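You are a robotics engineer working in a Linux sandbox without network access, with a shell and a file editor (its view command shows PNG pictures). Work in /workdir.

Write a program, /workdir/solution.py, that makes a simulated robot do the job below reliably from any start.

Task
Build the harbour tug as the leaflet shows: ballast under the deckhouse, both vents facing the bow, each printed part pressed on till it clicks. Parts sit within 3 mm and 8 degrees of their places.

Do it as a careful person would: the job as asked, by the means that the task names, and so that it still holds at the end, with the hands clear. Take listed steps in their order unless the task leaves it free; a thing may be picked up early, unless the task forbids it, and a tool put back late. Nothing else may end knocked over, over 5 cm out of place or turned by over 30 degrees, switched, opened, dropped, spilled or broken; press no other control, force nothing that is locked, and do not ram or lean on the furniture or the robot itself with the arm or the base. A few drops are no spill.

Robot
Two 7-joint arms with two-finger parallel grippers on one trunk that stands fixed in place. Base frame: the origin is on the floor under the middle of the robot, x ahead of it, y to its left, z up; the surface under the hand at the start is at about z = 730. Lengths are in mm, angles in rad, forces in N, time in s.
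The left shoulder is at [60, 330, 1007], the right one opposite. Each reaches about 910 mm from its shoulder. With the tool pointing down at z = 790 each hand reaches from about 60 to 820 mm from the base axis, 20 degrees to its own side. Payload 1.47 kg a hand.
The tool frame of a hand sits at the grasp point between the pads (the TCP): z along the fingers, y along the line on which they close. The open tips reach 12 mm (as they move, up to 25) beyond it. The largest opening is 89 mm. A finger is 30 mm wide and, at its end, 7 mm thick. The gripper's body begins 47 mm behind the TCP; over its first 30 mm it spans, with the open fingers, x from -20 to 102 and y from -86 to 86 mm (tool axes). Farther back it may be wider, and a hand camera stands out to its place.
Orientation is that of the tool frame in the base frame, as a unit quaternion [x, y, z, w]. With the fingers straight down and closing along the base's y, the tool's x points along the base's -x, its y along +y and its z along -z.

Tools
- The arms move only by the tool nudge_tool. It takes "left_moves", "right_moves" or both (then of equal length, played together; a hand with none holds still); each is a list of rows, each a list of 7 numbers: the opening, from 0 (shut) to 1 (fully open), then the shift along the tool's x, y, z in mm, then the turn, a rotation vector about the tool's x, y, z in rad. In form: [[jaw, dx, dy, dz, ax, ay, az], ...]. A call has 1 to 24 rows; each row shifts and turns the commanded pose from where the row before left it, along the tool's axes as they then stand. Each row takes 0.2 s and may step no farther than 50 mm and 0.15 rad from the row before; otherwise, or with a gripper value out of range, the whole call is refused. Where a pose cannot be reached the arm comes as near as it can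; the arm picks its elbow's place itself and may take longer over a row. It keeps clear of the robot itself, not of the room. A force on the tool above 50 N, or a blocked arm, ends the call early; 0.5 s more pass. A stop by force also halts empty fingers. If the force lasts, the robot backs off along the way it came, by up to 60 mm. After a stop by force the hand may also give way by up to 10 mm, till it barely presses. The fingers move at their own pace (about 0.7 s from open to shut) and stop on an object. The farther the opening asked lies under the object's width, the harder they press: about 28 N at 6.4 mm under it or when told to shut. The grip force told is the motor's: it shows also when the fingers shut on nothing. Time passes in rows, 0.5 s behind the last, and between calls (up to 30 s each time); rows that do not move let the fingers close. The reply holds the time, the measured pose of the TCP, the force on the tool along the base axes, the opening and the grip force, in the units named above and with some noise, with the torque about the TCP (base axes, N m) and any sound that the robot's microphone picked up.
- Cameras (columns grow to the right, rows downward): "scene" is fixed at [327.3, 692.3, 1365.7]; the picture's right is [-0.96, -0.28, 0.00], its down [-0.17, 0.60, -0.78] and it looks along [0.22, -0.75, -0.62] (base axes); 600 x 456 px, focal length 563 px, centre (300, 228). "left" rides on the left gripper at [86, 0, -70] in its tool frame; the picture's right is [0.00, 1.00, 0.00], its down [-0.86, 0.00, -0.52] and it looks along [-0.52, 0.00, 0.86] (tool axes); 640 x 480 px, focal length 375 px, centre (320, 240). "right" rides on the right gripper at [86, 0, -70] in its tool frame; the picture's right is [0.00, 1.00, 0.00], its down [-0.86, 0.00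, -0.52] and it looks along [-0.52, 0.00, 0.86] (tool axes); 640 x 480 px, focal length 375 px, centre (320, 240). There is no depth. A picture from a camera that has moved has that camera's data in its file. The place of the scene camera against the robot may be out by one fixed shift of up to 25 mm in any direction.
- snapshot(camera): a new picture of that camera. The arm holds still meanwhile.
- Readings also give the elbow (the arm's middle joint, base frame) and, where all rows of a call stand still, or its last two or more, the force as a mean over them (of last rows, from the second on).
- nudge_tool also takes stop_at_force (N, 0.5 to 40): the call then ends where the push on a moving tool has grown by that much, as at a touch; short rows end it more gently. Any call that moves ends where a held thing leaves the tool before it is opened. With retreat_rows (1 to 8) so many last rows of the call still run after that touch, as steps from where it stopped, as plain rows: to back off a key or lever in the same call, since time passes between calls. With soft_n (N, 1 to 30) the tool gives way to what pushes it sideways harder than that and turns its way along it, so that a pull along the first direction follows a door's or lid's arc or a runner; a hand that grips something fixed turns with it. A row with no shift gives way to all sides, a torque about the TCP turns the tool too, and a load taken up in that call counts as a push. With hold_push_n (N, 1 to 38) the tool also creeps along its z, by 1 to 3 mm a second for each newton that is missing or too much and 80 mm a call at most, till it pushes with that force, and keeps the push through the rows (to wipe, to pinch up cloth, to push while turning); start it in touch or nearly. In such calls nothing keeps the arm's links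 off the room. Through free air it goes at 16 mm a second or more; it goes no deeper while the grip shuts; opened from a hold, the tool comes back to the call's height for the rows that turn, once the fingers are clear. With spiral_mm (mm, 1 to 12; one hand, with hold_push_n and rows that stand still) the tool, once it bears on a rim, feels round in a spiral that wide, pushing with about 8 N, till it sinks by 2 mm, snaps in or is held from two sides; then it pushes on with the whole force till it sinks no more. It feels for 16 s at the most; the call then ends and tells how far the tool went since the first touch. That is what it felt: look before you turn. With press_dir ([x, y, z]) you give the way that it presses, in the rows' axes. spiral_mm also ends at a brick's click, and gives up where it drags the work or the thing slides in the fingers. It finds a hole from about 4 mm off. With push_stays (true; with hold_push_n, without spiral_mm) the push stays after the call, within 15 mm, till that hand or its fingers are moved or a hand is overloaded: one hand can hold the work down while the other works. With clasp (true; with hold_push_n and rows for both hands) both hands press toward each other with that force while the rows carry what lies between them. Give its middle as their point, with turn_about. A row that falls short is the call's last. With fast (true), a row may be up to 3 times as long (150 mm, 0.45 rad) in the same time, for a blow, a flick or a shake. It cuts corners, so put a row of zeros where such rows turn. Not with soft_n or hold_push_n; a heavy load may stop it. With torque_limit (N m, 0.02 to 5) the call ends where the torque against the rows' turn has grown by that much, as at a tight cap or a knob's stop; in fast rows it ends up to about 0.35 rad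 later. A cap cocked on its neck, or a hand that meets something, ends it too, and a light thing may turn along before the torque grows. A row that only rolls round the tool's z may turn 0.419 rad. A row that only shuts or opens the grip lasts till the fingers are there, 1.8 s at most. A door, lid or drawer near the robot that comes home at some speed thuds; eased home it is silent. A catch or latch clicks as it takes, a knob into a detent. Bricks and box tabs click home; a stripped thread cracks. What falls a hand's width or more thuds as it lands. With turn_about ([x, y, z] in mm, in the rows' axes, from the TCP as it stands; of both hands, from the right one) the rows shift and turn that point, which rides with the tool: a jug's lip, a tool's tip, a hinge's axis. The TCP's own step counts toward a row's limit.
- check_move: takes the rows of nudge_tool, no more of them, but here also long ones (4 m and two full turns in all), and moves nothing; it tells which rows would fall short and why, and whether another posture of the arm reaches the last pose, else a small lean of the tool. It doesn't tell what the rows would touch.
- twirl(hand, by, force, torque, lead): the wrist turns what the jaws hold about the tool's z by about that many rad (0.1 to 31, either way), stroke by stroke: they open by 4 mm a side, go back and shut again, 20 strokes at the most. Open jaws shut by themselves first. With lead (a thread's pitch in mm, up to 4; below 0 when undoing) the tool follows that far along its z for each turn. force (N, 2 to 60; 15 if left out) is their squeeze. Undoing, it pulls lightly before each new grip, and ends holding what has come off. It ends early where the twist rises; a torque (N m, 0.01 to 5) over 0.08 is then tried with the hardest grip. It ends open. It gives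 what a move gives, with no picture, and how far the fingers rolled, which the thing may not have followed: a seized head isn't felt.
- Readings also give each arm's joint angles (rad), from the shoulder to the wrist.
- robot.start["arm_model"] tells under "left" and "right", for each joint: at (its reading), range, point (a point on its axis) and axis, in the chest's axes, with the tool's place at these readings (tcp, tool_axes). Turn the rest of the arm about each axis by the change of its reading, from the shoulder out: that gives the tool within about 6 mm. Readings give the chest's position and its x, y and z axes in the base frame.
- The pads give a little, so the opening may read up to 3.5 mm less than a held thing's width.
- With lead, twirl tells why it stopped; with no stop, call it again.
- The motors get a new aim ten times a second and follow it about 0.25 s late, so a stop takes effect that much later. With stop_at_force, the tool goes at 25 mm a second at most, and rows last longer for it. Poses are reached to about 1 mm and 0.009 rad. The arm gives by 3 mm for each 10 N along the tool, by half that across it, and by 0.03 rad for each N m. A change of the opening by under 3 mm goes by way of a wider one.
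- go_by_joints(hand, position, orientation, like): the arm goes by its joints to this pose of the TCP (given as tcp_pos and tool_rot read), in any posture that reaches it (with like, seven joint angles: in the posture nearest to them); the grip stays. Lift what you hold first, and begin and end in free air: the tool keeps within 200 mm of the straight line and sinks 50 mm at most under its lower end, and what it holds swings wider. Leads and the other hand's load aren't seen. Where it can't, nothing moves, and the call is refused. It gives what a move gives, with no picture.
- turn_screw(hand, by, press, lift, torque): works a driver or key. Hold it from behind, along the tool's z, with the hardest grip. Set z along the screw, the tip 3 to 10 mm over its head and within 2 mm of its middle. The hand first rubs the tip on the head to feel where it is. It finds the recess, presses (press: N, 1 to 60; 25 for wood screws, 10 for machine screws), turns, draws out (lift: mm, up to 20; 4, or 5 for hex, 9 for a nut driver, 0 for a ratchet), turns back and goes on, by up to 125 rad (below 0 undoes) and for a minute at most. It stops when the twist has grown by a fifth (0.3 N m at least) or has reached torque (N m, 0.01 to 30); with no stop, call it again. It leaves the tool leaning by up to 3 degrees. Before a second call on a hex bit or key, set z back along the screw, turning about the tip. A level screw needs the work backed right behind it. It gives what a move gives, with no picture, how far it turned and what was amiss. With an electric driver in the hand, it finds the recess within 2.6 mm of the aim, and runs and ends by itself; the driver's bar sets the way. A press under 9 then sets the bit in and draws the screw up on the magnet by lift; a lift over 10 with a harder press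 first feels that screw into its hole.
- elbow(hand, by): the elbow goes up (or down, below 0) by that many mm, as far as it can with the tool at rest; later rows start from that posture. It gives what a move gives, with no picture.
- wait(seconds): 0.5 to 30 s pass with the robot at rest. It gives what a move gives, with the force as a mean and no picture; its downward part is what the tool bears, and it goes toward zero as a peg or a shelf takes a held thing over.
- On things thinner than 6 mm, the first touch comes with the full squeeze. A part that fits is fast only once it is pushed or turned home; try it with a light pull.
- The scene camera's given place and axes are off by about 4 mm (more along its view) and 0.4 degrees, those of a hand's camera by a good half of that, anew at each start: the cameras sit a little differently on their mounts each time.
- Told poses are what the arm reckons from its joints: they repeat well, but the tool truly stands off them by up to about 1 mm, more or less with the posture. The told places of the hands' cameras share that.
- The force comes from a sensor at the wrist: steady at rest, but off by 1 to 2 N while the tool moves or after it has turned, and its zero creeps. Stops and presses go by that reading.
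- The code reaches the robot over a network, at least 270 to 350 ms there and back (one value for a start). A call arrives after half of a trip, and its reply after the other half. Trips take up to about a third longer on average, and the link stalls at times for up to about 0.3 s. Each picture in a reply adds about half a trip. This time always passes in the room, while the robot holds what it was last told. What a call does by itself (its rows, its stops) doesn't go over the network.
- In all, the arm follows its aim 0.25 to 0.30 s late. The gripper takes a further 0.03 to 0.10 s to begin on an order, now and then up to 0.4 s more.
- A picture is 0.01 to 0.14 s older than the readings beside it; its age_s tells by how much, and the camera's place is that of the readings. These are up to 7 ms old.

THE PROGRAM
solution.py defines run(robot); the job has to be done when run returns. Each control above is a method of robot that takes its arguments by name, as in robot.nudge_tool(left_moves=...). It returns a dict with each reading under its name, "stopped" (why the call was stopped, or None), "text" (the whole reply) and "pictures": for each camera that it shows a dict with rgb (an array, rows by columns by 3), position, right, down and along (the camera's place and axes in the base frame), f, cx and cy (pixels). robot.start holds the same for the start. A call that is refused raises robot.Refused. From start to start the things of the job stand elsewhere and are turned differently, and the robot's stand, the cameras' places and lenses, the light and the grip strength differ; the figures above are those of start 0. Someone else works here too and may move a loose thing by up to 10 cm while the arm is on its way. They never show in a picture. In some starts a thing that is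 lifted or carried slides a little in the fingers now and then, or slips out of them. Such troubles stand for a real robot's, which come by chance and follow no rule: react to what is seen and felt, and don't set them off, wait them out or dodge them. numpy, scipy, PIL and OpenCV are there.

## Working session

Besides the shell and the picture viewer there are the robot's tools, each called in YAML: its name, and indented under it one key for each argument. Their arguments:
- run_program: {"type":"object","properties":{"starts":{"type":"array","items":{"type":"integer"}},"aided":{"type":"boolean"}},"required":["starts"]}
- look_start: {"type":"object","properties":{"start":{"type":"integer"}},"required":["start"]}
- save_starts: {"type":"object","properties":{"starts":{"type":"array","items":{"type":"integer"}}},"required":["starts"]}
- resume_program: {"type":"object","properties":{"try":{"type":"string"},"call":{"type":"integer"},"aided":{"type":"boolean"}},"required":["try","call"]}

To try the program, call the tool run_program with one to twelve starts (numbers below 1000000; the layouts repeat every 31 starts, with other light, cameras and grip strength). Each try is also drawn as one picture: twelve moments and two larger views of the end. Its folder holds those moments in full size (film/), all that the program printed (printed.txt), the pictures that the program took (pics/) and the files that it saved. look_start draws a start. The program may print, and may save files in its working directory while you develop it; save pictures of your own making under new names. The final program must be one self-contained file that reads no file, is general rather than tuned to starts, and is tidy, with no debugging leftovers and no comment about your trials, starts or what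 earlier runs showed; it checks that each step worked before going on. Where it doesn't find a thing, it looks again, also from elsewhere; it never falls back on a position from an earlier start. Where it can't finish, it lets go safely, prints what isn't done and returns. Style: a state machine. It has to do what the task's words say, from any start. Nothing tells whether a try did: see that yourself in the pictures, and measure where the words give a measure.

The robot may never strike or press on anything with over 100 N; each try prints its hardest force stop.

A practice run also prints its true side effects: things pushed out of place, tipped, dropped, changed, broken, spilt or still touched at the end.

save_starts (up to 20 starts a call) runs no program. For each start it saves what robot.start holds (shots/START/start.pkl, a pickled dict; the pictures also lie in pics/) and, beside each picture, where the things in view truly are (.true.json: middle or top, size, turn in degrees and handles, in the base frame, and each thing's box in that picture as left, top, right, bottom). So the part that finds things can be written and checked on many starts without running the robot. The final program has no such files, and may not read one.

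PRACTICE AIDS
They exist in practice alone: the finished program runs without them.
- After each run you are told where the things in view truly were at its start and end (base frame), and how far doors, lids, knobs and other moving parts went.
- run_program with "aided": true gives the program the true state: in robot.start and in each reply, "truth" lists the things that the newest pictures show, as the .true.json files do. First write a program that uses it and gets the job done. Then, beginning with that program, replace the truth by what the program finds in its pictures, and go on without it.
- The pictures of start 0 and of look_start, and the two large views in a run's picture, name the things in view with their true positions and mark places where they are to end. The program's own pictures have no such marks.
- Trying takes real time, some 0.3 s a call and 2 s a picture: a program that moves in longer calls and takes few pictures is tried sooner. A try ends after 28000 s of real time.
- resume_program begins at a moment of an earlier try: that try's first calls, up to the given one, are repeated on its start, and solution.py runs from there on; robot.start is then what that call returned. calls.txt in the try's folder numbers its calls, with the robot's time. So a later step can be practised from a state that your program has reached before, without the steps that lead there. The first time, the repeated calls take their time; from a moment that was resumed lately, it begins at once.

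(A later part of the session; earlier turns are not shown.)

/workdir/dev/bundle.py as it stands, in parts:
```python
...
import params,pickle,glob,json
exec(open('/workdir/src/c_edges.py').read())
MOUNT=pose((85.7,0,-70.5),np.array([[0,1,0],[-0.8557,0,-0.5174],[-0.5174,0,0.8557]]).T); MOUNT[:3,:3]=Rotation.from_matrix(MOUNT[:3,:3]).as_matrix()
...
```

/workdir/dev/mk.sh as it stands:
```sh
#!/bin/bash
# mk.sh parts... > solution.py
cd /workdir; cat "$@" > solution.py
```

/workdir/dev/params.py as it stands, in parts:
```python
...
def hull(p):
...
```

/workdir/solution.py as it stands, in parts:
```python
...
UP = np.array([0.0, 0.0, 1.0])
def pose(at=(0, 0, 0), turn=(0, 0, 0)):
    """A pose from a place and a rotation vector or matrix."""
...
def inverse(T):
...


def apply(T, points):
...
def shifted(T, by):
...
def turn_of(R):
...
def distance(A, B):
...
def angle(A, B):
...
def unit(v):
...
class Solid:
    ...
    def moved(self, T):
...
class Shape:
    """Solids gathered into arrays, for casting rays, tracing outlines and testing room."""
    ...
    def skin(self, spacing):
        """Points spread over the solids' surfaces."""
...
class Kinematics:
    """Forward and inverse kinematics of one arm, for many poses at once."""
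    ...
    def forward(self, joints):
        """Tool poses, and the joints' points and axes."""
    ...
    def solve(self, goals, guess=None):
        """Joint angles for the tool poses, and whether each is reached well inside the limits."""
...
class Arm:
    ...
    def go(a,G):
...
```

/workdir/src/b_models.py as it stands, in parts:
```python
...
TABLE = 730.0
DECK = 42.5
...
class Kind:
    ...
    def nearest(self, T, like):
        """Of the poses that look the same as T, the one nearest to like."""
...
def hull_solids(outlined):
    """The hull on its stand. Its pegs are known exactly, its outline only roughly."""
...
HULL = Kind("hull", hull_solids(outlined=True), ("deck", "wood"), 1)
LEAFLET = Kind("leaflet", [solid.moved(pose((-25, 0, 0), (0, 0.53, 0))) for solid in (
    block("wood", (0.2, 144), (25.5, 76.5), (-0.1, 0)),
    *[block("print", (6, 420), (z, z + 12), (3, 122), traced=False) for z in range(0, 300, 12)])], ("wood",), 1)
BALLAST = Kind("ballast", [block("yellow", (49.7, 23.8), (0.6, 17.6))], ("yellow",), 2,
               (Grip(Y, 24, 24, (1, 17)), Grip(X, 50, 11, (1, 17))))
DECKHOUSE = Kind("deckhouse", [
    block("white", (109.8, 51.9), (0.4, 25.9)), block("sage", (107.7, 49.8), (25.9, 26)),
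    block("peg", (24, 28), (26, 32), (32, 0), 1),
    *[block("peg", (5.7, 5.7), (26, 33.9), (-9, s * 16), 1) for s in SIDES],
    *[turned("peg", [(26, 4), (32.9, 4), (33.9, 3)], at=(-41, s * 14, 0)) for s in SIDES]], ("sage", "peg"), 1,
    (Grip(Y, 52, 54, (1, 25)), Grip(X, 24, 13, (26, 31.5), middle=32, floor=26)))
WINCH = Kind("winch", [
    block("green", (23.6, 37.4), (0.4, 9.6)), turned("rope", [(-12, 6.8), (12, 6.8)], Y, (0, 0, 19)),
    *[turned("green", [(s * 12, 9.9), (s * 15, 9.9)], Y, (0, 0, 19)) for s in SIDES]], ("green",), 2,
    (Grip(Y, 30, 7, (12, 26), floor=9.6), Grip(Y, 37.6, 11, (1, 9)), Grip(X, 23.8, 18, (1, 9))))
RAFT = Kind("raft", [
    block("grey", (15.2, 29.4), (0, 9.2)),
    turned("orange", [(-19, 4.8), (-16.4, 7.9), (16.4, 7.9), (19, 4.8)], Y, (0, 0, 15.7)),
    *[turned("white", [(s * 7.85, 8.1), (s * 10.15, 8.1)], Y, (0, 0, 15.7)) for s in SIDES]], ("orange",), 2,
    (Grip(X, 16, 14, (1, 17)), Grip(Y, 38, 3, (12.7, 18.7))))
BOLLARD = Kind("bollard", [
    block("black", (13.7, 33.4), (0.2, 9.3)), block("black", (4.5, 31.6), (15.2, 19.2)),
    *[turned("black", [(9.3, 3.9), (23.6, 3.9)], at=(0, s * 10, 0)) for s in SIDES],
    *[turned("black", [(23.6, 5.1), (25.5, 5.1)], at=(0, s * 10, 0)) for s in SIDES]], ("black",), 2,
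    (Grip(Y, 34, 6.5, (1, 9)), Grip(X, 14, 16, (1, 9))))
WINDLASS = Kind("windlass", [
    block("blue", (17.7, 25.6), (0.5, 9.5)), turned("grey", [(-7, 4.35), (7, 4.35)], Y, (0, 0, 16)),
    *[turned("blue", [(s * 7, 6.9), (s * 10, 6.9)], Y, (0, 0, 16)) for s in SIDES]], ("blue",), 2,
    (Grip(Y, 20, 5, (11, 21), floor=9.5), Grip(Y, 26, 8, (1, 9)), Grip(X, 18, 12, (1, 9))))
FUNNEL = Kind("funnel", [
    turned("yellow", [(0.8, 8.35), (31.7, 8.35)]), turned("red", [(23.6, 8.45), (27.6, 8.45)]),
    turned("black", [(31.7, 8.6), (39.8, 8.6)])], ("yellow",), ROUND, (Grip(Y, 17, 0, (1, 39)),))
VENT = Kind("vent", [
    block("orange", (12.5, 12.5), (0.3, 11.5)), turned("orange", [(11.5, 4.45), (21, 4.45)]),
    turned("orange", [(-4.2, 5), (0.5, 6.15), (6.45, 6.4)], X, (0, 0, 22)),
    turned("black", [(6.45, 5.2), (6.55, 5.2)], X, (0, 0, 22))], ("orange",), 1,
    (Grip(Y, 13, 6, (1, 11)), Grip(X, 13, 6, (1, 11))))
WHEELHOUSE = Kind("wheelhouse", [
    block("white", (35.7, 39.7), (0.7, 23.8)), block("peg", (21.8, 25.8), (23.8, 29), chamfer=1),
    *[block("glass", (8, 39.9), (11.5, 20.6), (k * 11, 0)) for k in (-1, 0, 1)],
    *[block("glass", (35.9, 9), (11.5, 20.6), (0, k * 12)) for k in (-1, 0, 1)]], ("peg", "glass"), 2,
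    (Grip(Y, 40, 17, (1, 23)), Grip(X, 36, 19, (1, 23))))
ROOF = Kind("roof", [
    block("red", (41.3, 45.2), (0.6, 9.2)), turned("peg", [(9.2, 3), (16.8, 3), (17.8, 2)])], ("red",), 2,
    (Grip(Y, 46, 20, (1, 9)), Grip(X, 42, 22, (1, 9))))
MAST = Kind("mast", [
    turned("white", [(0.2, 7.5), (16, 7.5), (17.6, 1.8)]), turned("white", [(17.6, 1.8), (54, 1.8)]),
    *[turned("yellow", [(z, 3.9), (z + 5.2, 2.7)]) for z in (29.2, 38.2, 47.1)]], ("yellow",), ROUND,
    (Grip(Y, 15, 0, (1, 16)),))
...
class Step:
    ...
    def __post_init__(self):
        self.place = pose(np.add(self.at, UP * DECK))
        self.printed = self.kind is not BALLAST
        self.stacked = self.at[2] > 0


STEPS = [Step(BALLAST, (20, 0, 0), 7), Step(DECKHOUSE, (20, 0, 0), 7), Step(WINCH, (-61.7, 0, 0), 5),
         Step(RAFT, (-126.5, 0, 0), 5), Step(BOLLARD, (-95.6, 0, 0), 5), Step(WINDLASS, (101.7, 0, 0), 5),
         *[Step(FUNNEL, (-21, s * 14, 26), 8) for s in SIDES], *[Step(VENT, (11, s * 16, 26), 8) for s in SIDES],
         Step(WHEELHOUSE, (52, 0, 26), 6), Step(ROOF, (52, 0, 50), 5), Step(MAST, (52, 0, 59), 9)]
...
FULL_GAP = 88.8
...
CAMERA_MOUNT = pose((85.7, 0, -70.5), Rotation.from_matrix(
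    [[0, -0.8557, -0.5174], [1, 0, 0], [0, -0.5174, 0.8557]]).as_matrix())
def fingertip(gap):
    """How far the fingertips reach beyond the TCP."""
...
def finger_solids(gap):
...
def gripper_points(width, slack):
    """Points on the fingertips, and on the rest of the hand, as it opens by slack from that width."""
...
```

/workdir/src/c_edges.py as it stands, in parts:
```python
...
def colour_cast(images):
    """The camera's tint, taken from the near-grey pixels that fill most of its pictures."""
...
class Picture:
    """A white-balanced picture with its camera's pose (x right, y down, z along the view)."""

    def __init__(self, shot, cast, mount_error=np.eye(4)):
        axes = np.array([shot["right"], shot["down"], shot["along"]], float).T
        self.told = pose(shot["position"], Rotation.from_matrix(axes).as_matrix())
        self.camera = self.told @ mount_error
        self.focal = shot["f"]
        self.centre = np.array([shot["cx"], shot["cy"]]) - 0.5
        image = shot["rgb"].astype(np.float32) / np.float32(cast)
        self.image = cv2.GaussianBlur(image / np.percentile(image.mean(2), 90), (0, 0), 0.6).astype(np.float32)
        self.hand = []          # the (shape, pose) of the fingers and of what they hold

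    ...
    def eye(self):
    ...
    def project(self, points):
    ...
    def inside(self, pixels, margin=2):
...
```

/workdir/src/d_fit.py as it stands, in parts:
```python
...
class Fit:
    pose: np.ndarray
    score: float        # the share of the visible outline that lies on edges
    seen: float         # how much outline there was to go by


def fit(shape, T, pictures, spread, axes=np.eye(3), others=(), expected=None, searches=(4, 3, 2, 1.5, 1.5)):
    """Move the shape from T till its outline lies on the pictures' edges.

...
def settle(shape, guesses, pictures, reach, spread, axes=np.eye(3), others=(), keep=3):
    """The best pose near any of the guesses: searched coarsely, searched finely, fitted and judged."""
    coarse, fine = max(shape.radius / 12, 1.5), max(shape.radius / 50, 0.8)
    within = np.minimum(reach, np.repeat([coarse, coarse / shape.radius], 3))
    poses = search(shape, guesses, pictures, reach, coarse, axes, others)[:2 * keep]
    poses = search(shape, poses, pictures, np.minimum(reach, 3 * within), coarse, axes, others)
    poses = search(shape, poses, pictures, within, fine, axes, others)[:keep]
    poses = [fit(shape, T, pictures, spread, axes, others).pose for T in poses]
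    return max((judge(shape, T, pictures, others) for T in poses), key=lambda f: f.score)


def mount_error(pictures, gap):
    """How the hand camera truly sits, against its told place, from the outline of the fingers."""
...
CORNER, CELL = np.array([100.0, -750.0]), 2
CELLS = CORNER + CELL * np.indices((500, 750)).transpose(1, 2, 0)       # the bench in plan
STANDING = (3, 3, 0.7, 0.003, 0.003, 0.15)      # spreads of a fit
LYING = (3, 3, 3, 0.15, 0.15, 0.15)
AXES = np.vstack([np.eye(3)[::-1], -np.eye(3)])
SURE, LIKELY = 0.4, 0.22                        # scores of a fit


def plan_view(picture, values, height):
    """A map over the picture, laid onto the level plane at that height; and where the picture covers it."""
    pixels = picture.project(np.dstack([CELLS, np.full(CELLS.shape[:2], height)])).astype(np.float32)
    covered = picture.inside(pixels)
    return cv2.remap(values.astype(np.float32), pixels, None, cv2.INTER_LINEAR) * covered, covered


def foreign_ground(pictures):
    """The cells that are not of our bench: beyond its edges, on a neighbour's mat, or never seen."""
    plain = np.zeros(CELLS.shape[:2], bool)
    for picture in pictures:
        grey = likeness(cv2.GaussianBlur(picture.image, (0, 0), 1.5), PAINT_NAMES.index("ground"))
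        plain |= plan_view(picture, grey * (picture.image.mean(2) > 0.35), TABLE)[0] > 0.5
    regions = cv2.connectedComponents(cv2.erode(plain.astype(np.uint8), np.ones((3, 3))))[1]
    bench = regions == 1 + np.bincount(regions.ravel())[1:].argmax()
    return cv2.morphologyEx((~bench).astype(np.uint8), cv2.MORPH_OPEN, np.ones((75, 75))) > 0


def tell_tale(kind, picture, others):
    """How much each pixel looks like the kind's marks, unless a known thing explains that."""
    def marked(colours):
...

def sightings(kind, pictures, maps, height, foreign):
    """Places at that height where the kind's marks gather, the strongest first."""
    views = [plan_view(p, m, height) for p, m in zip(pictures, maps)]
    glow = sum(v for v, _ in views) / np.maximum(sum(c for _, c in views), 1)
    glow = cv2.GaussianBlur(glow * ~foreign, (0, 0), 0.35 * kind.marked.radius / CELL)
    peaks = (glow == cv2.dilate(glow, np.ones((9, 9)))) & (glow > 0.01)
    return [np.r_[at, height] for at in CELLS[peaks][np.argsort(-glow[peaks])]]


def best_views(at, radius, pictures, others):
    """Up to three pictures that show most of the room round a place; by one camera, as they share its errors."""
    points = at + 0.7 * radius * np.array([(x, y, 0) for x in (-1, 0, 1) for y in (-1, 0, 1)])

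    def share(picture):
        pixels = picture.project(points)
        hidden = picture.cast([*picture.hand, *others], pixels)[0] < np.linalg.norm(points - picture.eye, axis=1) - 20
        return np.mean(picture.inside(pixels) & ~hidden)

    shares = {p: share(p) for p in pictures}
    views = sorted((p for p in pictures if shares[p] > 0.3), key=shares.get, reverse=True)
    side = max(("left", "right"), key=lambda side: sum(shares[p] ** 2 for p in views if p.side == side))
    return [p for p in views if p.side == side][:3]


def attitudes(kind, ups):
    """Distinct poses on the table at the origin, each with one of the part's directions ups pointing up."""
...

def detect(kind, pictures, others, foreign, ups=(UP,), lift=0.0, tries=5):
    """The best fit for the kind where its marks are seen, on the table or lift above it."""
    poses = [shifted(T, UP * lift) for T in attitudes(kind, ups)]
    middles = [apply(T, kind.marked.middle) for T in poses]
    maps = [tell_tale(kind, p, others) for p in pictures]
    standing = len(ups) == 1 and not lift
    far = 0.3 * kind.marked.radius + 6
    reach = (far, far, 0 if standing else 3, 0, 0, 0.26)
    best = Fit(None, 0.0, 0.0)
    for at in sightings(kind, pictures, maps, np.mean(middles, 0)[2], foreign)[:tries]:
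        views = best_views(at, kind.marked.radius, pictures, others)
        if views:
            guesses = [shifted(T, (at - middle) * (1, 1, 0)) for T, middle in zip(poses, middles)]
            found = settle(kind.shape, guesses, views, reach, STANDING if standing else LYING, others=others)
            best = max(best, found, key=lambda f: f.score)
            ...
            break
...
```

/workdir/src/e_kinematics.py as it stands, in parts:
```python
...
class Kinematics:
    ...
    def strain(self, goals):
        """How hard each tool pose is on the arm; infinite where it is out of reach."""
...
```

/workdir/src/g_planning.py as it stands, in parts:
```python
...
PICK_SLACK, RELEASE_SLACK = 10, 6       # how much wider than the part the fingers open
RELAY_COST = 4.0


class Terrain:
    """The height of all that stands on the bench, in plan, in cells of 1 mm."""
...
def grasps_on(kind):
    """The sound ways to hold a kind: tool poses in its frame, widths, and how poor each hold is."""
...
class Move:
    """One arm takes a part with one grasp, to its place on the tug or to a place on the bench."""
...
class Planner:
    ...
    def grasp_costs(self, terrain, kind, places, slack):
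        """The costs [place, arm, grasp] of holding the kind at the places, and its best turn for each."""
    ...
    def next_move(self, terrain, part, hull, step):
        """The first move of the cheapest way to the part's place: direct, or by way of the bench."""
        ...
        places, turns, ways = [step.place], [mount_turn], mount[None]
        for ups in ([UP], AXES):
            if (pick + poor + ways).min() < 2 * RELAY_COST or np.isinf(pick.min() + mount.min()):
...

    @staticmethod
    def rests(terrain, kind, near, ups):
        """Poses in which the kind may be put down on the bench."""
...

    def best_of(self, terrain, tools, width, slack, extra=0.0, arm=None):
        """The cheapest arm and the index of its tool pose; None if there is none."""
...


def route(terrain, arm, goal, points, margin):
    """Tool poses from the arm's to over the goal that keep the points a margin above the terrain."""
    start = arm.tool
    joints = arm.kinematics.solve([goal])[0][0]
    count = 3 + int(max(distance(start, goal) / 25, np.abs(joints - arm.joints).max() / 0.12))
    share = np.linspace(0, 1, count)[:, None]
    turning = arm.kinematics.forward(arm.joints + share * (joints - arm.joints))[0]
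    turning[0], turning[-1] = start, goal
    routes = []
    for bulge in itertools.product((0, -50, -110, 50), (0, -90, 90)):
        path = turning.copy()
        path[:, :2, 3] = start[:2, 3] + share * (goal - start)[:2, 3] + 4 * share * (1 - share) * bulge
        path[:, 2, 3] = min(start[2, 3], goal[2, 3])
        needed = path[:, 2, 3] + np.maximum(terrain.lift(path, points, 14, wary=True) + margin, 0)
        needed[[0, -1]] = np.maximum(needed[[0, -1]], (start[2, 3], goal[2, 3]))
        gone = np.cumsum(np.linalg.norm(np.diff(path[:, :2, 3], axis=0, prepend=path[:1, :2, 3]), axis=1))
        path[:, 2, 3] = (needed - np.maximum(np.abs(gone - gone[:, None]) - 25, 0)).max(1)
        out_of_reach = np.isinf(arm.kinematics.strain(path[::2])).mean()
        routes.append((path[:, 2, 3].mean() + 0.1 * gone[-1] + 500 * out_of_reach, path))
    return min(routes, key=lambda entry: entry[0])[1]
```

```bash
cd /workdir; cat > src/f_arm.py <<'E'
# ----------------------------------------------------------------------------
# One arm with its gripper and camera
# ----------------------------------------------------------------------------

def down(yaw, at, pitch=0.0):
    """A tool pose with the fingers down; at yaw 0 the camera is on the robot's side."""
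    return pose(at, (0, 0, yaw)) @ np.diag([-1.0, 1, -1, 1]) @ pose(turn=(0, pitch, 0))


def between(A, B, share):
    turn = pose(turn=share * turn_of(A[:3, :3].T @ B[:3, :3]))
    return shifted(A @ turn, share * (B[:3, 3] - A[:3, 3]))


class Arm:
    def __init__(self, robot, side, sounds):
        self.robot, self.side, self.sounds = robot, side, sounds
        self.kinematics = Kinematics(robot.start, side)
        outward = 1 if side == "left" else -1
        self.parking = down(np.pi + outward, (230, 600 * outward, 1020))
        self.opening = FULL_GAP
        self.cast, self.mount_error = np.ones(3), np.eye(4)
        self.read(robot.start)

    def read(self, reply):
        def own(name):
            return np.array(reply[f"{self.side}_{name}"], float)
        self.tool = pose(own("tcp_pos"), Rotation.from_quat(own("tool_rot")).as_matrix())
        self.joints, self.force, self.gap = own("joint angles"), own("wrist_force"), float(own("finger_gap"))
        for line in re.findall(r"^heard:.*", reply["text"], re.MULTILINE):
            self.sounds.update(re.findall(r"snap|pop", line))
        return reply

    def nudge(self, rows, **options):
        """Play the rows; False if they were stopped."""
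        for first in range(0, len(rows), 24):
            moves = [[self.opening / FULL_GAP, *map(float, row)] for row in rows[first:first + 24]]
            if self.read(self.robot.nudge_tool(**{f"{self.side}_moves": moves}, **options))["stopped"]:
                return False
        return True

    def follow(self, *path, step=45.0, **options):
        """Go in straight lines through the poses; False if stopped, or left short of the last."""
        rows, here = [], self.tool
        for goal in path:
            count = max(1, int(np.ceil(max(distance(here, goal) / step, angle(here, goal) / 0.14))))
            stops = [between(here, goal, k / count) for k in range(count + 1)]
            moves = [inverse(A) @ B for A, B in zip(stops, stops[1:])]
            rows += [np.r_[M[:3, 3], turn_of(M)] for M in moves]
            here = goal
        return self.nudge(rows, **options) and distance(self.tool, here) < 5 and angle(self.tool, here) < 0.06

    def press(self, floor, force, stride):
        """Feel down in small steps, giving way sideways, till a click, that force or that height."""
        rest, clicks, push = self.force, self.sounds["snap"], np.zeros(3)
        for _ in range(30):
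            to_go = self.tool[2, 3] - floor
            if self.sounds["snap"] > clicks or push[2] > force or to_go < 0.4:
                break
            shift = np.r_[0.1 * push[:2] * (np.abs(push[:2]) > 0.8), -min(stride, to_go)]
            if not self.nudge([np.r_[shift @ self.tool[:3, :3], 0, 0, 0]]):
                break
            push = self.force - rest

    def set_gap(self, gap):
        self.opening = float(np.clip(gap, 0, FULL_GAP))
        self.nudge([np.zeros(6)] * 2)

    def shoot(self):
        return self.read(self.robot.snapshot(camera=self.side))["pictures"][self.side]

    def calibrate(self, shots):
        """Learn the camera's tint and seat from pictures taken with the fingers as they stand."""
        self.cast = colour_cast([shot["rgb"] for shot in shots])
        self.mount_error = mount_error([Picture(shot, self.side, self.cast) for shot in shots[:3]], self.gap)

    def develop(self, shot):
        picture = Picture(shot, self.side, self.cast, self.mount_error)
        picture.hand = [(Shape(finger_solids(self.gap)), picture.tool)]
        return picture


E
python - <<'E'
p='/workdir/src/c_edges.py'; s=open(p).read()
s=s.replace('''    def __init__(self, shot, cast, mount_error=np.eye(4)):
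        axes = np.array([shot["right"], shot["down"], shot["along"]], float).T
        self.told = pose(shot["position"], Rotation.from_matrix(axes).as_matrix())
        self.camera = self.told @ mount_error
''','''    def __init__(self, shot, side, cast, mount_error=np.eye(4)):
        axes = np.array([shot["right"], shot["down"], shot["along"]], float).T
        told = pose(shot["position"], Rotation.from_matrix(axes).as_matrix())
        self.side, self.camera, self.tool = side, told @ mount_error, told @ inverse(CAMERA_MOUNT)
''').replace("# the (shape, pose) of the fingers and of what they hold","# the (shape, pose) of the fingers")
open(p,'w').write(s)

p='/workdir/src/d_fit.py'; s=open(p).read()
a=s.index('def plan_view'); b=s.index('def foreign_ground')
s=s[:a]+'''def plan_view(picture, values, heights):
    """A map over the picture, laid onto the cells at those heights; and where the picture covers them."""
    pixels = picture.project(np.dstack([CELLS, np.broadcast_to(heights, CELLS.shape[:2])])).astype(np.float32)
    covered = picture.inside(pixels)
    return cv2.remap(values.astype(np.float32), pixels, None, cv2.INTER_LINEAR) * covered, covered


'''+s[b:]
a=s.index('def sightings'); b=s.index('def best_views')
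s=s[:a]+'''def sightings(kind, pictures, others, heights, barred):
    """Places at the cells' heights where the kind's marks gather, the strongest first."""
    views = [plan_view(picture, tell_tale(kind, picture, others), heights) for picture in pictures]
    glow = sum(view for view, _ in views) / np.maximum(sum(covered for _, covered in views), 1)
    glow = cv2.GaussianBlur(glow * ~barred, (0, 0), 0.35 * kind.marked.radius / CELL)
    peaks = (glow == cv2.dilate(glow, np.ones((9, 9)))) & (glow > 0.01)
    return np.c_[CELLS[peaks], heights[peaks]][np.argsort(-glow[peaks])]


'''+s[b:]
a=s.index('def detect')
s=s[:a]+'''def detect(kind, pictures, others, ground, barred, ups, tries):
    """The best fit for the kind where its marks are seen, resting on the ground (a height for each cell)."""
    poses = attitudes(kind, ups)
    middles = [apply(T, kind.marked.middle) for T in poses]
    height = np.mean(middles, 0)[2]
    far = 0.3 * kind.marked.radius + 6
    reach, spread = ((far, far, 0, 0, 0, 0.26), STANDING) if len(ups) == 1 else ((far, far, 4, 0, 0, 0.26), LYING)
    best = Fit(None, 0.0, 0.0)
    for at in sightings(kind, pictures, others, ground + height - TABLE, barred)[:tries]:
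        views = best_views(at, kind.marked.radius, pictures, others)
        if views and best.score < SURE:
            guesses = [shifted(T, at - (*middle[:2], height)) for T, middle in zip(poses, middles)]
            best = max(best, settle(kind.shape, guesses, views, reach, spread, others=others))
    return best


'''
s=s.replace("return max((judge(shape, T, pictures, others) for T in poses), key=lambda f: f.score)","return max(judge(shape, T, pictures, others) for T in poses)")
s=s.replace('''AXES = np.vstack([np.eye(3)[::-1], -np.eye(3)])
''','')
s=s.replace('''SURE, LIKELY = 0.4, 0.22                        # scores of a fit
''','''SURE, LIKELY, FAINT = 0.4, 0.22, 0.12           # scores of a fit
UPRIGHT = UP[None]                              # the directions in a part's frame that may point up
ON_A_FACE = np.vstack([np.eye(3)[::-1], -np.eye(3)])
ASKEW = unit(np.array([v for v in itertools.product((-1.0, 0, 1), repeat=3) if np.abs(v).sum() > 1]))
''')
open(p,'w').write(s)
p='/workdir/src/c_edges.py'; s=open(p).read()
s=s.replace('''    seen: float         # how much outline there was to go by
''','''    seen: float         # how much outline there was to go by

    def __lt__(self, other):
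        return self.score < other.score
''')
open(p,'w').write(s)
p='/workdir/src/d_fit.py'; s=open(p).read()
s=s.replace('''    seen: float         # how much outline there was to go by
''','''    seen: float         # how much outline there was to go by

    def __gt__(self, other):
        return self.score > other.score
''')
open(p,'w').write(s)

p='/workdir/src/b_models.py'; s=open(p).read()
s=s.replace('''        self.printed = self.kind is not BALLAST
''','''        self.solids = [solid.moved(self.place) for solid in self.kind.solids]
        self.printed = self.kind is not BALLAST
''')
open(p,'w').write(s)

p='/workdir/src/g_planning.py'; s=open(p).read()
s=s.replace("for ups in ([UP], AXES):","for ups in (UPRIGHT, ON_A_FACE):")
a=s.index('def route(')
s=s[:a]+'''def route(terrain, arm, goal, points, margin):
    """Tool poses from over the arm's to over the goal, on a low way that keeps the points clear by the margin."""
    start = arm.tool
    swing = arm.kinematics.solve([goal])[0][0] - arm.joints
    routes = []
    for bulge in itertools.product((0, -50, -110, 50), (0, -90, 90)):
        count = 2 + int(max((distance(start, goal) + 2 * np.hypot(*bulge)) / 30, np.abs(swing).max() / 0.12))
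        share = np.linspace(0, 1, count)[:, None]
        path = arm.kinematics.forward(arm.joints + share * swing)[0]
        path[0], path[-1] = start, goal
        path[:, :2, 3] = start[:2, 3] + share * (goal - start)[:2, 3] + 4 * share * (1 - share) * bulge
        path[:, 2, 3] = min(start[2, 3], goal[2, 3])
        needed = path[:, 2, 3] + np.maximum(terrain.lift(path, points, BERTH, wary=True) + margin, 0)
        needed[[0, -1]] = np.maximum(needed[[0, -1]], (start[2, 3], goal[2, 3]))
        strides = np.r_[0, np.linalg.norm(np.diff(path[:, :2, 3], axis=0), axis=1)]
        apart = np.abs(np.cumsum(strides) - np.cumsum(strides)[:, None])
        path[:, 2, 3] = (needed - np.maximum(apart - 30, 0)).max(1)
        blocked = np.isinf(arm.kinematics.strain(path))
        routes.append((strides @ (path[:, 2, 3] - TABLE + 1000 * blocked), path))
    return min(routes, key=lambda entry: entry[0])[1]


'''
s=s.replace("RELAY_COST = 4.0\n","BERTH = 14                              # the room kept round the hand on its way\nRELAY_COST = 4.0\n")
a=s.index('    @staticmethod\n    def rests')
s=s[:a]+'''    def onward_move(self, terrain, move, held, hull, step):
        """With the part in the hand: the move to its step's place if there is one, else to the bench."""
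        options = [([step.place], hull)] if step else []
        options += [(self.rests(terrain, held.kind, held.pose, ups), np.eye(4)) for ups in (UPRIGHT, ON_A_FACE)]
        for places, frame in options:
            places = (np.reshape(places, (-1, 1, 4, 4)) @ held.kind.turns).reshape(-1, 4, 4)
            best = self.best_of(terrain, pose(UP * 2) @ frame @ places @ move.grasp, move.width, RELEASE_SLACK, move.arm)
            if best:
                return Move(move.arm, move.grasp, move.width, places[best[1]], frame is hull, 0.0)
        return None

'''+s[a:]
s=s.replace("def best_of(self, terrain, tools, width, slack, extra=0.0, arm=None):","def best_of(self, terrain, tools, width, slack, arm=None, extra=0.0):")
open(p,'w').write(s)
E
cat > src/h_bench.py <<'E'
# ----------------------------------------------------------------------------
# What is known of the bench
# ----------------------------------------------------------------------------

@dataclass(eq=False)
class Part:
    kind: Kind
    pose: np.ndarray = None     # where it was last known to be
    lost: bool = True

    @property
    def middle(self):
        return apply(self.pose, self.kind.marked.middle)

    @property
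    def standing(self):
        return self.pose[2, 2] > 0.99 and abs(self.pose[2, 3] - TABLE) < 3

    def put(self, T):
        """Note where it is; what is nearly on the table rests on it."""
        self.pose, self.lost = T, False
        if self.standing:
            self.pose = pose((*T[:2, 3], TABLE), UP * np.arctan2(T[1, 0], T[0, 0]))
        over = apply(self.pose, self.kind.shape.corners)[:, 2].min() - TABLE
        if over < 3 and not self.standing:
            self.pose = shifted(T, -UP * over)


class Bench:
    """The hull, the steps mounted on it, and the loose things round it."""

    BOLDEST_FIRST = (LEAFLET, DECKHOUSE, BALLAST, ROOF, RAFT, WHEELHOUSE, WINCH, WINDLASS, BOLLARD, FUNNEL, VENT, MAST)

    def __init__(self):
        self.hull = Part(HULL)
        kinds = sorted([LEAFLET, *[step.kind for step in STEPS]], key=self.BOLDEST_FIRST.index)
        self.parts = [self.hull, *map(Part, kinds)]
        self.mounted = []
        self.foreign = np.zeros(CELLS.shape[:2], bool)

    def seat(self, step):
        return self.hull.pose @ step.place

    def things(self, *without):
        """The (shape, pose) of all that is known, but for those parts and steps."""
        things = [(part.kind.shape, part.pose) for part in self.parts if part.pose is not None and part not in without]
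        if self.hull not in without:
            things += [(step.kind.shape, self.seat(step)) for step in self.mounted if step not in without]
        return things

    def terrain(self, *without):
        return Terrain(self.things(*without), self.foreign)

    def tug(self, outlined):
        return hull_solids(outlined) + [solid for step in self.mounted for solid in step.solids]

    def find(self, part, pictures, *stances, tries):
        """The best fit for a part anywhere in the pictures, in any of the stances."""
        kind = Kind("tug", self.tug(True), HULL.marks, 1) if part is self.hull else part.kind
        others = self.things(part, *[other for other in self.parts if other.lost])
        barred = self.foreign | ((CELLS[..., 0] < 650) & (kind is LEAFLET))
        ground = cv2.morphologyEx(Terrain(others, self.foreign).heights, cv2.MORPH_OPEN, np.ones((17, 17)))
        return max(detect(kind, pictures, others, np.minimum(ground[::CELL, ::CELL], TABLE + 100 * (len(ups) > 1)),
                          barred, ups, tries) for ups in stances if ups is UPRIGHT or kind.grips)

    def refit(self, part, pictures, any_turn=False):
        """Fit a part anew near where it should be, and note the pose if it is a likely one."""
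        kind, others = part.kind, self.things(part)
        reach, spread = ((8, 8, 0, 0, 0, 0.26), STANDING) if part.standing else ((6, 6, 0, 0, 0, 0.26), RESTING)
        found = settle(kind.shape, [part.pose], pictures, reach, spread, others=others)
        turns = [part.pose @ pose(turn=UP * k * np.pi / 6) for k in range(1, 12 // kind.folds)]
        if any_turn and turns:
            turned_round = settle(kind.shape, turns, pictures, reach, spread, others=others)
            found = turned_round if turned_round.score > found.score + 0.03 else found
        if found.score > LIKELY:
            part.put(kind.nearest(found.pose, part.pose))
        return found

    def refit_hull(self, picture, reach):
        """Fit the hull anew by its pegs and what is mounted on it; False if it is not within reach."""
        shape, others = Shape(self.tug(False)), self.things(self.hull)
        T = self.hull.pose
        if reach:
            T = search(shape, [T], [picture], (reach, reach, 0, 0, 0, 0.03), 1.2, others=others)[0]
        level = pose((*T[:2, 3], TABLE), UP * np.arctan2(T[1, 0], T[0, 0]))
        found = fit(shape, T, [picture], (3, 3, 1.5, 0.006, 0.006, 0.03), others=others, expected=level,
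                    searches=(6, 5, 4, 3, 2, 1.5, 1.5))
        if found.score > SURE:
            self.hull.pose = found.pose
        return found.score > SURE

    def offset(self, part, step):
        """How far a part is from a step's place: aside, in height and in angle."""
        seat = self.seat(step)
        T = part.kind.nearest(part.pose, seat)
        return np.linalg.norm((T - seat)[:2, 3]), (T - seat)[2, 3], angle(T, seat)


E
sed -i 's/^LYING = (3, 3, 3, 0.15, 0.15, 0.15)/RESTING = (3, 3, 0.7, 0.05, 0.05, 0.15)\nLYING = (3, 3, 3, 0.15, 0.15, 0.15)/' src/d_fit.py
cat > src/i_builder.py <<'E'
# ----------------------------------------------------------------------------
# The state machine
# ----------------------------------------------------------------------------

class State(enum.Enum):
    SURVEY = enum.auto()        # look over the bench and find everything
    CHOOSE = enum.auto()        # decide on the next move
    SEARCH = enum.auto()        # look for a thing that is not where it was
    APPROACH = enum.auto()      # go over the part and look at it
    GRASP = enum.auto()
    CARRY = enum.auto()
    SET_DOWN = enum.auto()      # put the part on the bench, to take it anew
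    ALIGN = enum.auto()         # measure the held part against its place
    INSERT = enum.auto()
    CLICK = enum.auto()         # press a part home with the shut fingertips
    CHECK = enum.auto()         # see that the part sits in its place
    RESEAT = enum.auto()        # close a joint that was heard to let go
    INSPECT = enum.auto()       # see that the whole tug is there
    FINISH = enum.auto()        # let go, clear the hands and report
    END = enum.auto()


class Builder:
    """One method for each state; each gives the state that follows."""

    SURVEY_ROWS = {"right": (-90, -340), "left": (430, 170)}
    HIGH, LOW = 70, 14          # the margins over the terrain of an empty hand and of a carried part
    MOST_TRIES = 16             # moves and searches for one step

    def __init__(self, robot):
        self.sounds = collections.Counter()
        self.arms = [Arm(robot, side, self.sounds) for side in self.SURVEY_ROWS]
        self.arm = self.arms[-1]        # the one that works; the other is parked
        self.bench, self.planner = Bench(), Planner(self.arms)
        self.part = self.move = self.held = None
        self.tries = collections.Counter()
        self.presses = 0                # fingertip presses since the part was last in the hand
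        self.regrasp = False            # whether the held part must be set down before it is mounted
        self.unheard = 0                # joints that stayed silent when they were pressed again
        self.inspected = False

    def run(self):
        state = State.SURVEY
        while state is not State.END:
            state = getattr(self, state.name.lower())()

    # -- helpers ---------------------------------------------------------------

    @property
    def step(self):
        return next((step for step in STEPS if step not in self.bench.mounted), None)

    @property
    def open_joints(self):
        printed = sum(step.printed for step in self.bench.mounted)
        return printed - (self.sounds["snap"] - self.sounds["pop"]) - self.unheard

    @property
    def goal(self):
        """The tool pose at which the held part is where it should go."""
        return (self.bench.hull.pose if self.move.mounts else np.eye(4)) @ self.move.to @ self.move.grasp

    def use(self, arm):
        if arm is not self.arm:
            self.travel(self.arm.parking, self.HIGH, FULL_GAP)
            self.arm = arm

    def bulk(self, opening):
        """Points on the hand, at its present opening and at that one, and on what it holds."""
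        if self.held:
            load = apply(inverse(self.move.grasp), skin(self.held.kind.solids, 8))
            return np.vstack([*gripper_points(self.move.width, 0), load])
        return np.vstack([points for gap in (self.arm.opening, opening) for points in gripper_points(gap, 0)])

    def travel(self, goal, margin, opening=None):
        """Rise, take the opening, and go to the goal or as low over it as the margin allows."""
        opening = self.arm.opening if opening is None else opening
        path = route(self.bench.terrain(self.held), self.arm, goal, self.bulk(opening), margin)
        if path[0, 2, 3] > self.arm.tool[2, 3] + 2:
            self.arm.follow(path[0], step=30)
        if self.held and not self.holding():
            return False
        self.arm.opening = opening
        return self.arm.follow(*path[1:])

    def rise(self, margin):
        terrain = self.bench.terrain(self.held)
        lift = terrain.lift(self.arm.tool[None], self.bulk(self.arm.opening), BERTH)[0] + margin
        if lift > 2:
            self.arm.follow(shifted(self.arm.tool, UP * lift), step=30)

    def holding(self):
        """Track the held part; if it has left the fingers, note that it is lost."""
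        self.held.pose = self.arm.tool @ inverse(self.move.grasp)
        if self.arm.gap < self.move.width - 5:
            self.held.lost, self.held = True, None
        return self.held is not None

    def release(self, slack):
        if self.holding():
            self.held.put(self.held.pose)
            self.held = None
            self.arm.set_gap(self.move.width + slack)

    def look(self):
        picture = self.arm.develop(self.arm.shoot())
        if self.held:
            self.holding()
        return picture

    def views(self, place, far, count):
        """Pictures of a place from so many sides, by one arm."""
        tools = [down(yaw, (0, 0, 0), pitch) for yaw in np.arange(12) * np.pi / 6 for pitch in (0.1, 0.5)]
        tools = np.array([shifted(T, place - apply(T @ CAMERA_MOUNT, (0, 0, far))) for T in tools])
        pictures, arm, extra = [], self.arm if self.held else None, 1.5 * tools[:, 2, 2] ** 2
        for _ in range(count):
            best = self.planner.best_of(self.bench.terrain(self.held), tools, FULL_GAP, 0, arm, extra)
            if best:
                arm, tool = best[0], tools[best[1]]
                self.use(arm)
                self.travel(tool, self.HIGH, None if self.held else FULL_GAP)
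                pictures.append(self.look())
                extra = extra + 4 * np.maximum(tools[:, :3, 1] @ tool[:3, 1], 0)
        return pictures

    def refit_hold(self, picture):
        """Measure how the part lies in the fingers now; False if it is not seen there."""
        kind, expected, shut = self.held.kind, self.held.pose, self.arm.tool[:3, 1]
        level = unit(np.cross(shut, UP))
        axes = np.c_[level, shut, np.cross(level, shut)]
        found = fit(kind.shape, expected, [picture], (0.6, 0.3, 1.0, 0.01, 0.03, 0.01), axes)
        slid = search(kind.shape, [expected], [picture], (3, 0, 9, 0, 0.45, 0), 0.8, axes)[0]
        slid = fit(kind.shape, slid, [picture], (1.5, 0.3, 5, 0.01, 0.2, 0.01), axes, expected=expected)
        found = slid if slid.score > found.score + 0.04 else found
        if found.score > SURE:
            self.held.pose = found.pose
            self.move.grasp = inverse(found.pose) @ self.arm.tool
        return found.score > SURE

    def retry(self, tool):
        """Back to the choice, with that tool pose out of favour."""
        self.planner.shunned.append(tool)
        return State.CHOOSE

    # -- finding ---------------------------------------------------------------

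    def survey(self):
        pictures = []
        for arm in self.arms:
            self.use(arm)
            one, other = self.SURVEY_ROWS[arm.side]
            shots = []
            for x, y in ((480, one), (700, one), (700, other), (480, other)):
                self.travel(down(np.pi, (x, y, 1027), 0.5), self.HIGH)
                shots.append(arm.shoot())
            arm.calibrate(shots)
            pictures += map(arm.develop, shots)
        self.bench.foreign = foreign_ground(pictures)
        for part in self.bench.parts:
            found = self.bench.find(part, pictures, UPRIGHT, tries=10)
            if found.score > LIKELY:
                part.put(found.pose)
        return State.CHOOSE

    def search(self):
        part = self.part
        places = [np.array([x, y, TABLE]) for x in (400, 590, 780) for y in range(-400, 600, 190)]
        if part.pose is not None:
            last = np.r_[part.middle[:2], min(part.middle[2], TABLE + 30)]
            places = [last, *sorted(places, key=lambda place: np.linalg.norm(place - last))]
            self.rise(self.HIGH)
        for place in places:
            found = self.bench.find(part, self.views(place, 340, 1), UPRIGHT, ON_A_FACE, tries=3)
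            if found.score > FAINT:
                place = apply(found.pose, part.kind.marked.middle)
            elif part.pose is None or place is not places[0]:
                continue
            pictures = self.views(place, 250 + part.kind.marked.radius, 3)
            found = self.bench.find(part, pictures, UPRIGHT, ON_A_FACE, ASKEW, tries=3)
            if found.score > LIKELY:
                part.put(found.pose)
                break
        return State.CHOOSE

    def choose(self):
        bench, step = self.bench, self.step
        if step is None:
            return State.FINISH if self.inspected else State.INSPECT
        self.tries[step] += 1
        if self.tries[step] > self.MOST_TRIES:
            return State.FINISH
        self.part = next((part for part in bench.parts if part.lost and self.tries[step, part] < 4), None)
        if self.part:
            self.tries[step, self.part] += 1
            return State.SEARCH
        if bench.hull.lost:
            return State.FINISH
        if self.held:
            return State.CARRY if self.plan_onward(None if self.regrasp else step) else State.FINISH
        moves = []
        for self.part in [part for part in bench.parts if part.kind is step.kind and not part.lost]:
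            aside, height, turn = bench.offset(self.part, step)
            if aside < 2.5 and height < step.peg and turn < 0.2 and self.presses < 2:
                return State.CLICK
            moves.append((self.planner.next_move(bench.terrain(self.part), self.part, bench.hull.pose, step), self.part))
        moves = [(move, part) for move, part in moves if move]
        if not moves:
            return State.FINISH
        self.move, self.part = min(moves, key=lambda entry: entry[0].cost)
        return State.APPROACH

    def plan_onward(self, step):
        move = self.planner.onward_move(self.bench.terrain(self.held), self.move, self.held, self.bench.hull.pose, step)
        self.move, self.part = move or self.move, self.held
        return move is not None

    # -- taking a part ---------------------------------------------------------

    def see_part(self, picture, any_turn):
        """Refit the part; False if it is gone, or lies so that the planned grasp no longer serves."""
        part, before = self.part, self.part.pose
        if self.bench.refit(part, [picture], any_turn).score < LIKELY:
            found = self.bench.find(part, [picture], UPRIGHT, tries=3)
            part.lost = True
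            if found.score > SURE:
                part.put(found.pose)
            return False
        tips, _ = gripper_points(self.move.width, PICK_SLACK)
        grasp = (part.pose @ self.move.grasp)[None]
        return angle(before, part.pose) < 0.3 and self.bench.terrain(part).lift(grasp, tips, 0)[0] < 0

    def approach(self):
        part, move, bench = self.part, self.move, self.bench
        self.use(move.arm)
        self.travel(part.pose @ move.grasp, self.HIGH, move.width + PICK_SLACK)
        picture = self.look()
        for other in bench.parts:
            if other.kind.grips and other is not part and not other.lost and distance(other.pose, part.pose) < 110:
                if picture.inside(picture.project(other.middle), 40):
                    found = bench.refit(other, [picture])
                    other.lost = found.score < FAINT and found.seen > 20
        if not self.see_part(picture, any_turn=True):
            return State.CHOOSE
        grasp = part.pose @ move.grasp
        lift = bench.terrain().lift(grasp[None], gripper_points(move.width, PICK_SLACK)[0], 9)[0]
        if not self.arm.follow(shifted(grasp, UP * (lift + 8)), step=30):
            return self.retry(grasp)
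        return State.GRASP if self.see_part(self.look(), any_turn=True) else State.CHOOSE

    def grasp(self):
        part, move, arm = self.part, self.move, self.arm
        grasp = part.pose @ move.grasp
        arm.follow(shifted(grasp, UP * (arm.tool - grasp)[2, 3]))
        arm.follow(grasp, step=8, stop_at_force=5)
        if not self.see_part(self.look(), any_turn=False):
            return State.CHOOSE
        grasp = part.pose @ move.grasp
        if np.linalg.norm((grasp - arm.tool)[:2, 3]) > PICK_SLACK / 2:
            return State.CHOOSE
        if distance(grasp, arm.tool) > 1.2:
            arm.follow(grasp, step=3, stop_at_force=6)
        if distance(grasp, arm.tool) > 2.5:
            return self.retry(grasp)
        arm.set_gap(0)
        if abs(arm.gap - move.width) > 3:
            arm.set_gap(move.width + PICK_SLACK)
            return self.retry(grasp)
        miss = inverse(grasp) @ arm.tool        # the pads take out all of it but for a shift and a turn along them
        move.grasp = move.grasp @ pose(miss[:3, 3] * (1, 0, 1), turn_of(miss) * (0, 1, 0))
        self.held, self.presses, self.regrasp = part, 0, False
        return State.CARRY

    def carry(self):
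        arrived = self.travel(self.goal, self.LOW + 10 * self.move.mounts)
        if not (self.held and self.holding()):
            return State.CHOOSE
        if not arrived:
            return self.retry(self.goal)
        return State.ALIGN if self.move.mounts else State.SET_DOWN

    def set_down(self):
        picture = self.look()
        if self.held:
            self.refit_hold(picture)
            self.arm.follow(shifted(self.goal, UP * 6), step=15)
            self.arm.press(self.goal[2, 3] - 6, force=2, stride=1.5)
            self.release(PICK_SLACK)
        return State.CHOOSE

    # -- mounting it -----------------------------------------------------------

    def align(self):
        for reach, height in ((9, self.step.peg + 13), (0, self.step.peg + 6)):
            picture = self.look()
            if not self.held:
                return State.CHOOSE
            self.regrasp = not self.refit_hold(picture)
            self.bench.hull.lost = not self.bench.refit_hull(picture, reach)
            tips, _ = gripper_points(self.move.width, 0)
            self.regrasp |= self.bench.terrain(self.held).lift(self.goal[None], tips, 0)[0] > 1
            if self.regrasp or self.bench.hull.lost:
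                return State.CHOOSE
            over = shifted(self.goal, UP * (self.arm.tool - self.goal)[2, 3])
            if distance(over, self.arm.tool) > 2 or angle(over, self.arm.tool) > 0.05:
                self.arm.follow(over)
            if not self.arm.follow(shifted(self.goal, UP * height), step=15):
                self.holding()
                return self.retry(self.goal)
        return State.INSERT

    def insert(self):
        arm, step, goal = self.arm, self.step, self.goal
        clicks = self.sounds["snap"]
        arm.follow(shifted(between(arm.tool, goal, 0.6), UP * (step.peg + 2 - 0.4 * (arm.tool - goal)[2, 3])))
        arm.press(goal[2, 3] + 2.2, force=6, stride=1.4)
        if self.holding() and (arm.tool - goal)[2, 3] > 3.8 and self.sounds["snap"] == clicks:
            arm.nudge([np.zeros(6)] * 2, hold_push_n=8, spiral_mm=4, press_dir=(-arm.tool[2, :3]).tolist())
        if not (self.held and self.holding()):
            return State.CHOOSE
        if self.sounds["snap"] == clicks:
            if (arm.tool - goal)[2, 3] > 3.8:
                self.regrasp = True
                return self.retry(goal)
            if not step.stacked:
                arm.press(goal[2, 3] - 4, force=10 if step.printed else 4, stride=1.0)
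        self.release(RELEASE_SLACK)
        return State.CLICK if step.printed and self.sounds["snap"] == clicks else State.CHECK

    def click(self):
        self.presses += 1
        top = apply(self.bench.seat(self.step), UP * self.part.kind.shape.high[2])
        tools = [down(yaw, top, pitch) @ pose(-UP * fingertip(0))
                 for yaw in np.arange(24) * np.pi / 12 for pitch in (0, -0.2, 0.2, -0.4, 0.4, -0.6, 0.6)]
        best = self.planner.best_of(self.bench.terrain(self.part), pose(UP * 3) @ tools, 0, 0, self.arm,
                                    [0.3 * angle(T, self.arm.tool) for T in tools])
        if best:
            touch = tools[best[1]]
            body = Terrain([(self.part.kind.shape, self.bench.seat(self.step))], self.bench.foreign)
            touch = shifted(touch, UP * body.lift(touch[None], gripper_points(0, 0)[0], 2)[0])
            self.travel(touch, 12, opening=0)
            self.arm.set_gap(0)
            if self.arm.follow(shifted(touch, UP * 5), step=10):
                self.arm.press(touch[2, 3] - 5, force=7, stride=0.9)
        return State.CHECK

    def check(self):
        part, step, bench = self.part, self.step, self.bench
        self.rise(30)
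        picture = self.look()
        part.pose = bench.seat(step)
        bench.refit_hull(picture, 3)
        part.pose = bench.seat(step)
        part.lost = bench.refit(part, [picture], any_turn=True).score < LIKELY
        aside, height, turn = bench.offset(part, step)
        if part.lost or aside > 2 or height > 2 or turn > 0.12:
            return State.CHOOSE
        bench.parts.remove(part)
        bench.mounted.append(step)
        self.presses = 0
        return State.RESEAT if self.open_joints > 0 else State.CHOOSE

    def reseat(self):
        deckhouse, *others = [step for step in STEPS if step.printed and step in self.bench.mounted]
        for step in (deckhouse, *others[::-1], deckhouse):
            if self.open_joints > 0:
                self.squeeze(step)
        self.unheard += self.open_joints
        return State.CHOOSE

    def squeeze(self, step):
        """Take a mounted part lightly between the pads, which seats its joint again."""
        kind, bench = step.kind, self.bench
        grasps, widths, poor = grasps_on(kind)
        (costs,), (turns,) = self.planner.grasp_costs(bench.terrain(step), kind, [bench.seat(step)], RELEASE_SLACK)
        side, best = np.unravel_index((costs + poor).argmin(), costs.shape)
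        if np.isinf(costs[side, best]):
            return
        grasp = kind.turns[turns[side, best]] @ grasps[best]
        self.use(self.arms[side])
        self.travel(bench.seat(step) @ grasp, 20, widths[best] + RELEASE_SLACK)
        if bench.refit_hull(self.look(), 3):
            goal = bench.seat(step) @ grasp
            self.arm.follow(shifted(goal, UP * (self.arm.tool - goal)[2, 3]))
            if self.arm.follow(goal, step=8, stop_at_force=5):
                self.arm.set_gap(widths[best] - 3)
                self.arm.set_gap(widths[best] + RELEASE_SLACK)

    # -- ending ----------------------------------------------------------------

    def inspect(self):
        bench = self.bench
        self.inspected = True
        pictures = self.views(apply(bench.hull.pose, UP * DECK), 340, 2)
        for step in [step for step in bench.mounted if step.printed]:
            found = judge(step.kind.shape, bench.seat(step), pictures, bench.things(step))
            if found.score < FAINT and found.seen > 20:
                bench.mounted.remove(step)
                bench.parts.append(Part(step.kind, bench.seat(step)))
        return State.CHOOSE

    def finish(self):
        if self.held and self.plan_onward(None):
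            self.travel(self.goal, self.LOW)
        if self.held:
            self.arm.follow(pose((*self.arm.tool[:2, 3], TABLE), self.arm.tool[:3, :3]), step=8, stop_at_force=4)
            self.release(PICK_SLACK)
        self.travel(self.arm.parking, self.HIGH, FULL_GAP)
        undone = [step.kind.name for step in STEPS if step not in self.bench.mounted]
        if undone:
            print("Not mounted:", ", ".join(undone))
        if self.unheard + self.open_joints > 0:
            print("Joints not heard to click:", self.unheard + self.open_joints)
        elif not undone:
            print("The tug is built.")
        return State.END


def run(robot):
    Builder(robot).run()
E
cat > dev/log.py <<'E'


# ---------------- development harness ----------------
import time, pickle
np.set_printoptions(suppress=True, linewidth=220, precision=1)
def v6(T): return np.r_[T[:3,3],turn_of(T)*100].round(1)
DEV=dict(t=0,calls=0,pics=0,truth=None)
def _wrap(cls,name,after):
    f=getattr(cls,name)
    def g(self,*a,**k):
        r=f(self,*a,**k); after(self,r,*a,**k); return r
    setattr(cls,name,g)
_read=Arm.read
def _r(self,reply):
    _read(self,reply); DEV['t']=reply['time']; DEV['calls']+=1
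    if reply.get('truth'): DEV['truth']=reply['truth']
    h=[l for l in reply['text'].split('\n') if l.startswith('heard')]
    if h: print('      ',h,self.force)
    if reply.get('stopped'): print('       STOP',reply['stopped'][:90],self.tool[:3,3],self.gap)
    return reply
Arm.read=_r
def _shot(self,r): DEV['pics']+=1
_wrap(Arm,'shoot',_shot)
def _fol(self,r,*path,**k):
    if not r: print('       short',v6(inverse(path[-1])@self.tool),self.joints.round(2).tolist())
_wrap(Arm,'follow',_fol)
_press=Arm.press
def _p(self,floor,force,stride):
    f0=self.force; T0=self.tool; _press(self,floor,force,stride); print('      press',(self.tool-T0)[:3,3],'over floor %.1f'%(self.tool[2,3]-floor),self.force-f0)
Arm.press=_p
_refit=Bench.refit
def _rf(self,part,pictures,any_turn=False):
    T=part.pose; f=_refit(self,part,pictures,any_turn)
    print('      refit',part.kind.name,v6(inverse(T)@part.pose),'%.2f/%d'%(f.score,f.seen)); return f
Bench.refit=_rf
_find=Bench.find
def _fd(self,part,pictures,*a,**k):
    t=time.process_time(); f=_find(self,part,pictures,*a,**k)
    print('      find',part.kind.name,None if f.pose is None else (f.pose[:3,3].round().tolist(),(f.pose[2,:3]*10).round().tolist()),'%.2f/%d %.0fs'%(f.score,f.seen,time.process_time()-t)); return f
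Bench.find=_fd
_fit=fit
def fit(*a,**k):
    DEV['fit']=f=_fit(*a,**k); DEV.setdefault('fits',[]).append(f); del DEV['fits'][:-2]; return f
_rh=Bench.refit_hull
def _h(self,picture,reach):
    T=self.hull.pose; r=_rh(self,picture,reach); print('      hull',v6(inverse(T)@DEV['fit'].pose),'%.2f/%d'%(DEV['fit'].score,DEV['fit'].seen),r); return r
Bench.refit_hull=_h
_ho=Builder.refit_hold
def _o(self,picture):
    g=self.move.grasp; r=_ho(self,picture); print('      hold',v6(inverse(self.move.grasp)@g),['%.2f'%f.score for f in DEV['fits']],r,self.arm.gap); return r
Builder.refit_hold=_o
_judge=judge
def _loop(self,state=State.SURVEY):
    global judge
    while state is not State.END:
        t=time.process_time()
        print(f"{state.name} {self.step.kind.name if self.step else ''} t={DEV['t']:.0f} call={DEV['calls']-2} pic={DEV['pics']} cpu={t:.0f} {dict(self.sounds)}")
        if state is State.APPROACH or state is State.CARRY:
            m=self.move; T=self.part.pose@m.grasp
            print('      move',m.arm.side,m.width,'mounts' if m.mounts else m.to[:3,3],'cost %.1f'%m.cost,'at',T[:3,3],'tilt %.0f'%np.degrees(np.arccos(-T[2,2].clip(-1,1))),'grasp',m.grasp[:3,3],m.grasp[:3,2])
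        if state is State.INSPECT:
            def judge(*a): f=_judge(*a); print('      judge %.2f/%d'%(f.score,f.seen)); return f
        else: judge=_judge
        if state is State.CHOOSE: snapshot_state(self)
        state=HOOK(self,state) or getattr(self,state.name.lower())()
def HOOK(self,state): return None
NAMES={k.name:k for k in (HULL,*Bench.BOLDEST_FIRST)}
def snapshot_state(b):
    if b.held: return
    d=dict(parts=[(p.kind.name,p.pose,p.lost) for p in b.bench.parts],mounted=[STEPS.index(s) for s in b.bench.mounted],foreign=np.packbits(b.bench.foreign),
           sounds=dict(b.sounds),arm=b.arms.index(b.arm),arms=[(a.cast,a.mount_error,a.opening) for a in b.arms],unheard=b.unheard)
    pickle.dump(d,open('state_%04d.pkl'%(DEV['calls']-2),'wb'))
def restore(b,d):
    b.bench.parts=[Part(NAMES[n],T,l) for n,T,l in d['parts']]; b.bench.hull=b.bench.parts[0]; b.bench.mounted=[STEPS[i] for i in d['mounted']]
    b.bench.foreign=np.unpackbits(d['foreign']).reshape(500,750).astype(bool); b.sounds.clear(); b.sounds.update(d['sounds']); b.arm=b.arms[d['arm']]; b.unheard=d['unheard']
    for a,(c,e,o) in zip(b.arms,d['arms']): a.cast,a.mount_error,a.opening=c,e,o
Builder.run=_loop
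E
dev/mk.sh src/[a-i]_*.py dev/log.py; python -c "
import ast;ast.parse(open('solution.py').read())"; python -m pyflakes solution.py 2>&1 | head
```

```text
python3.13: No module named pyflakes
```

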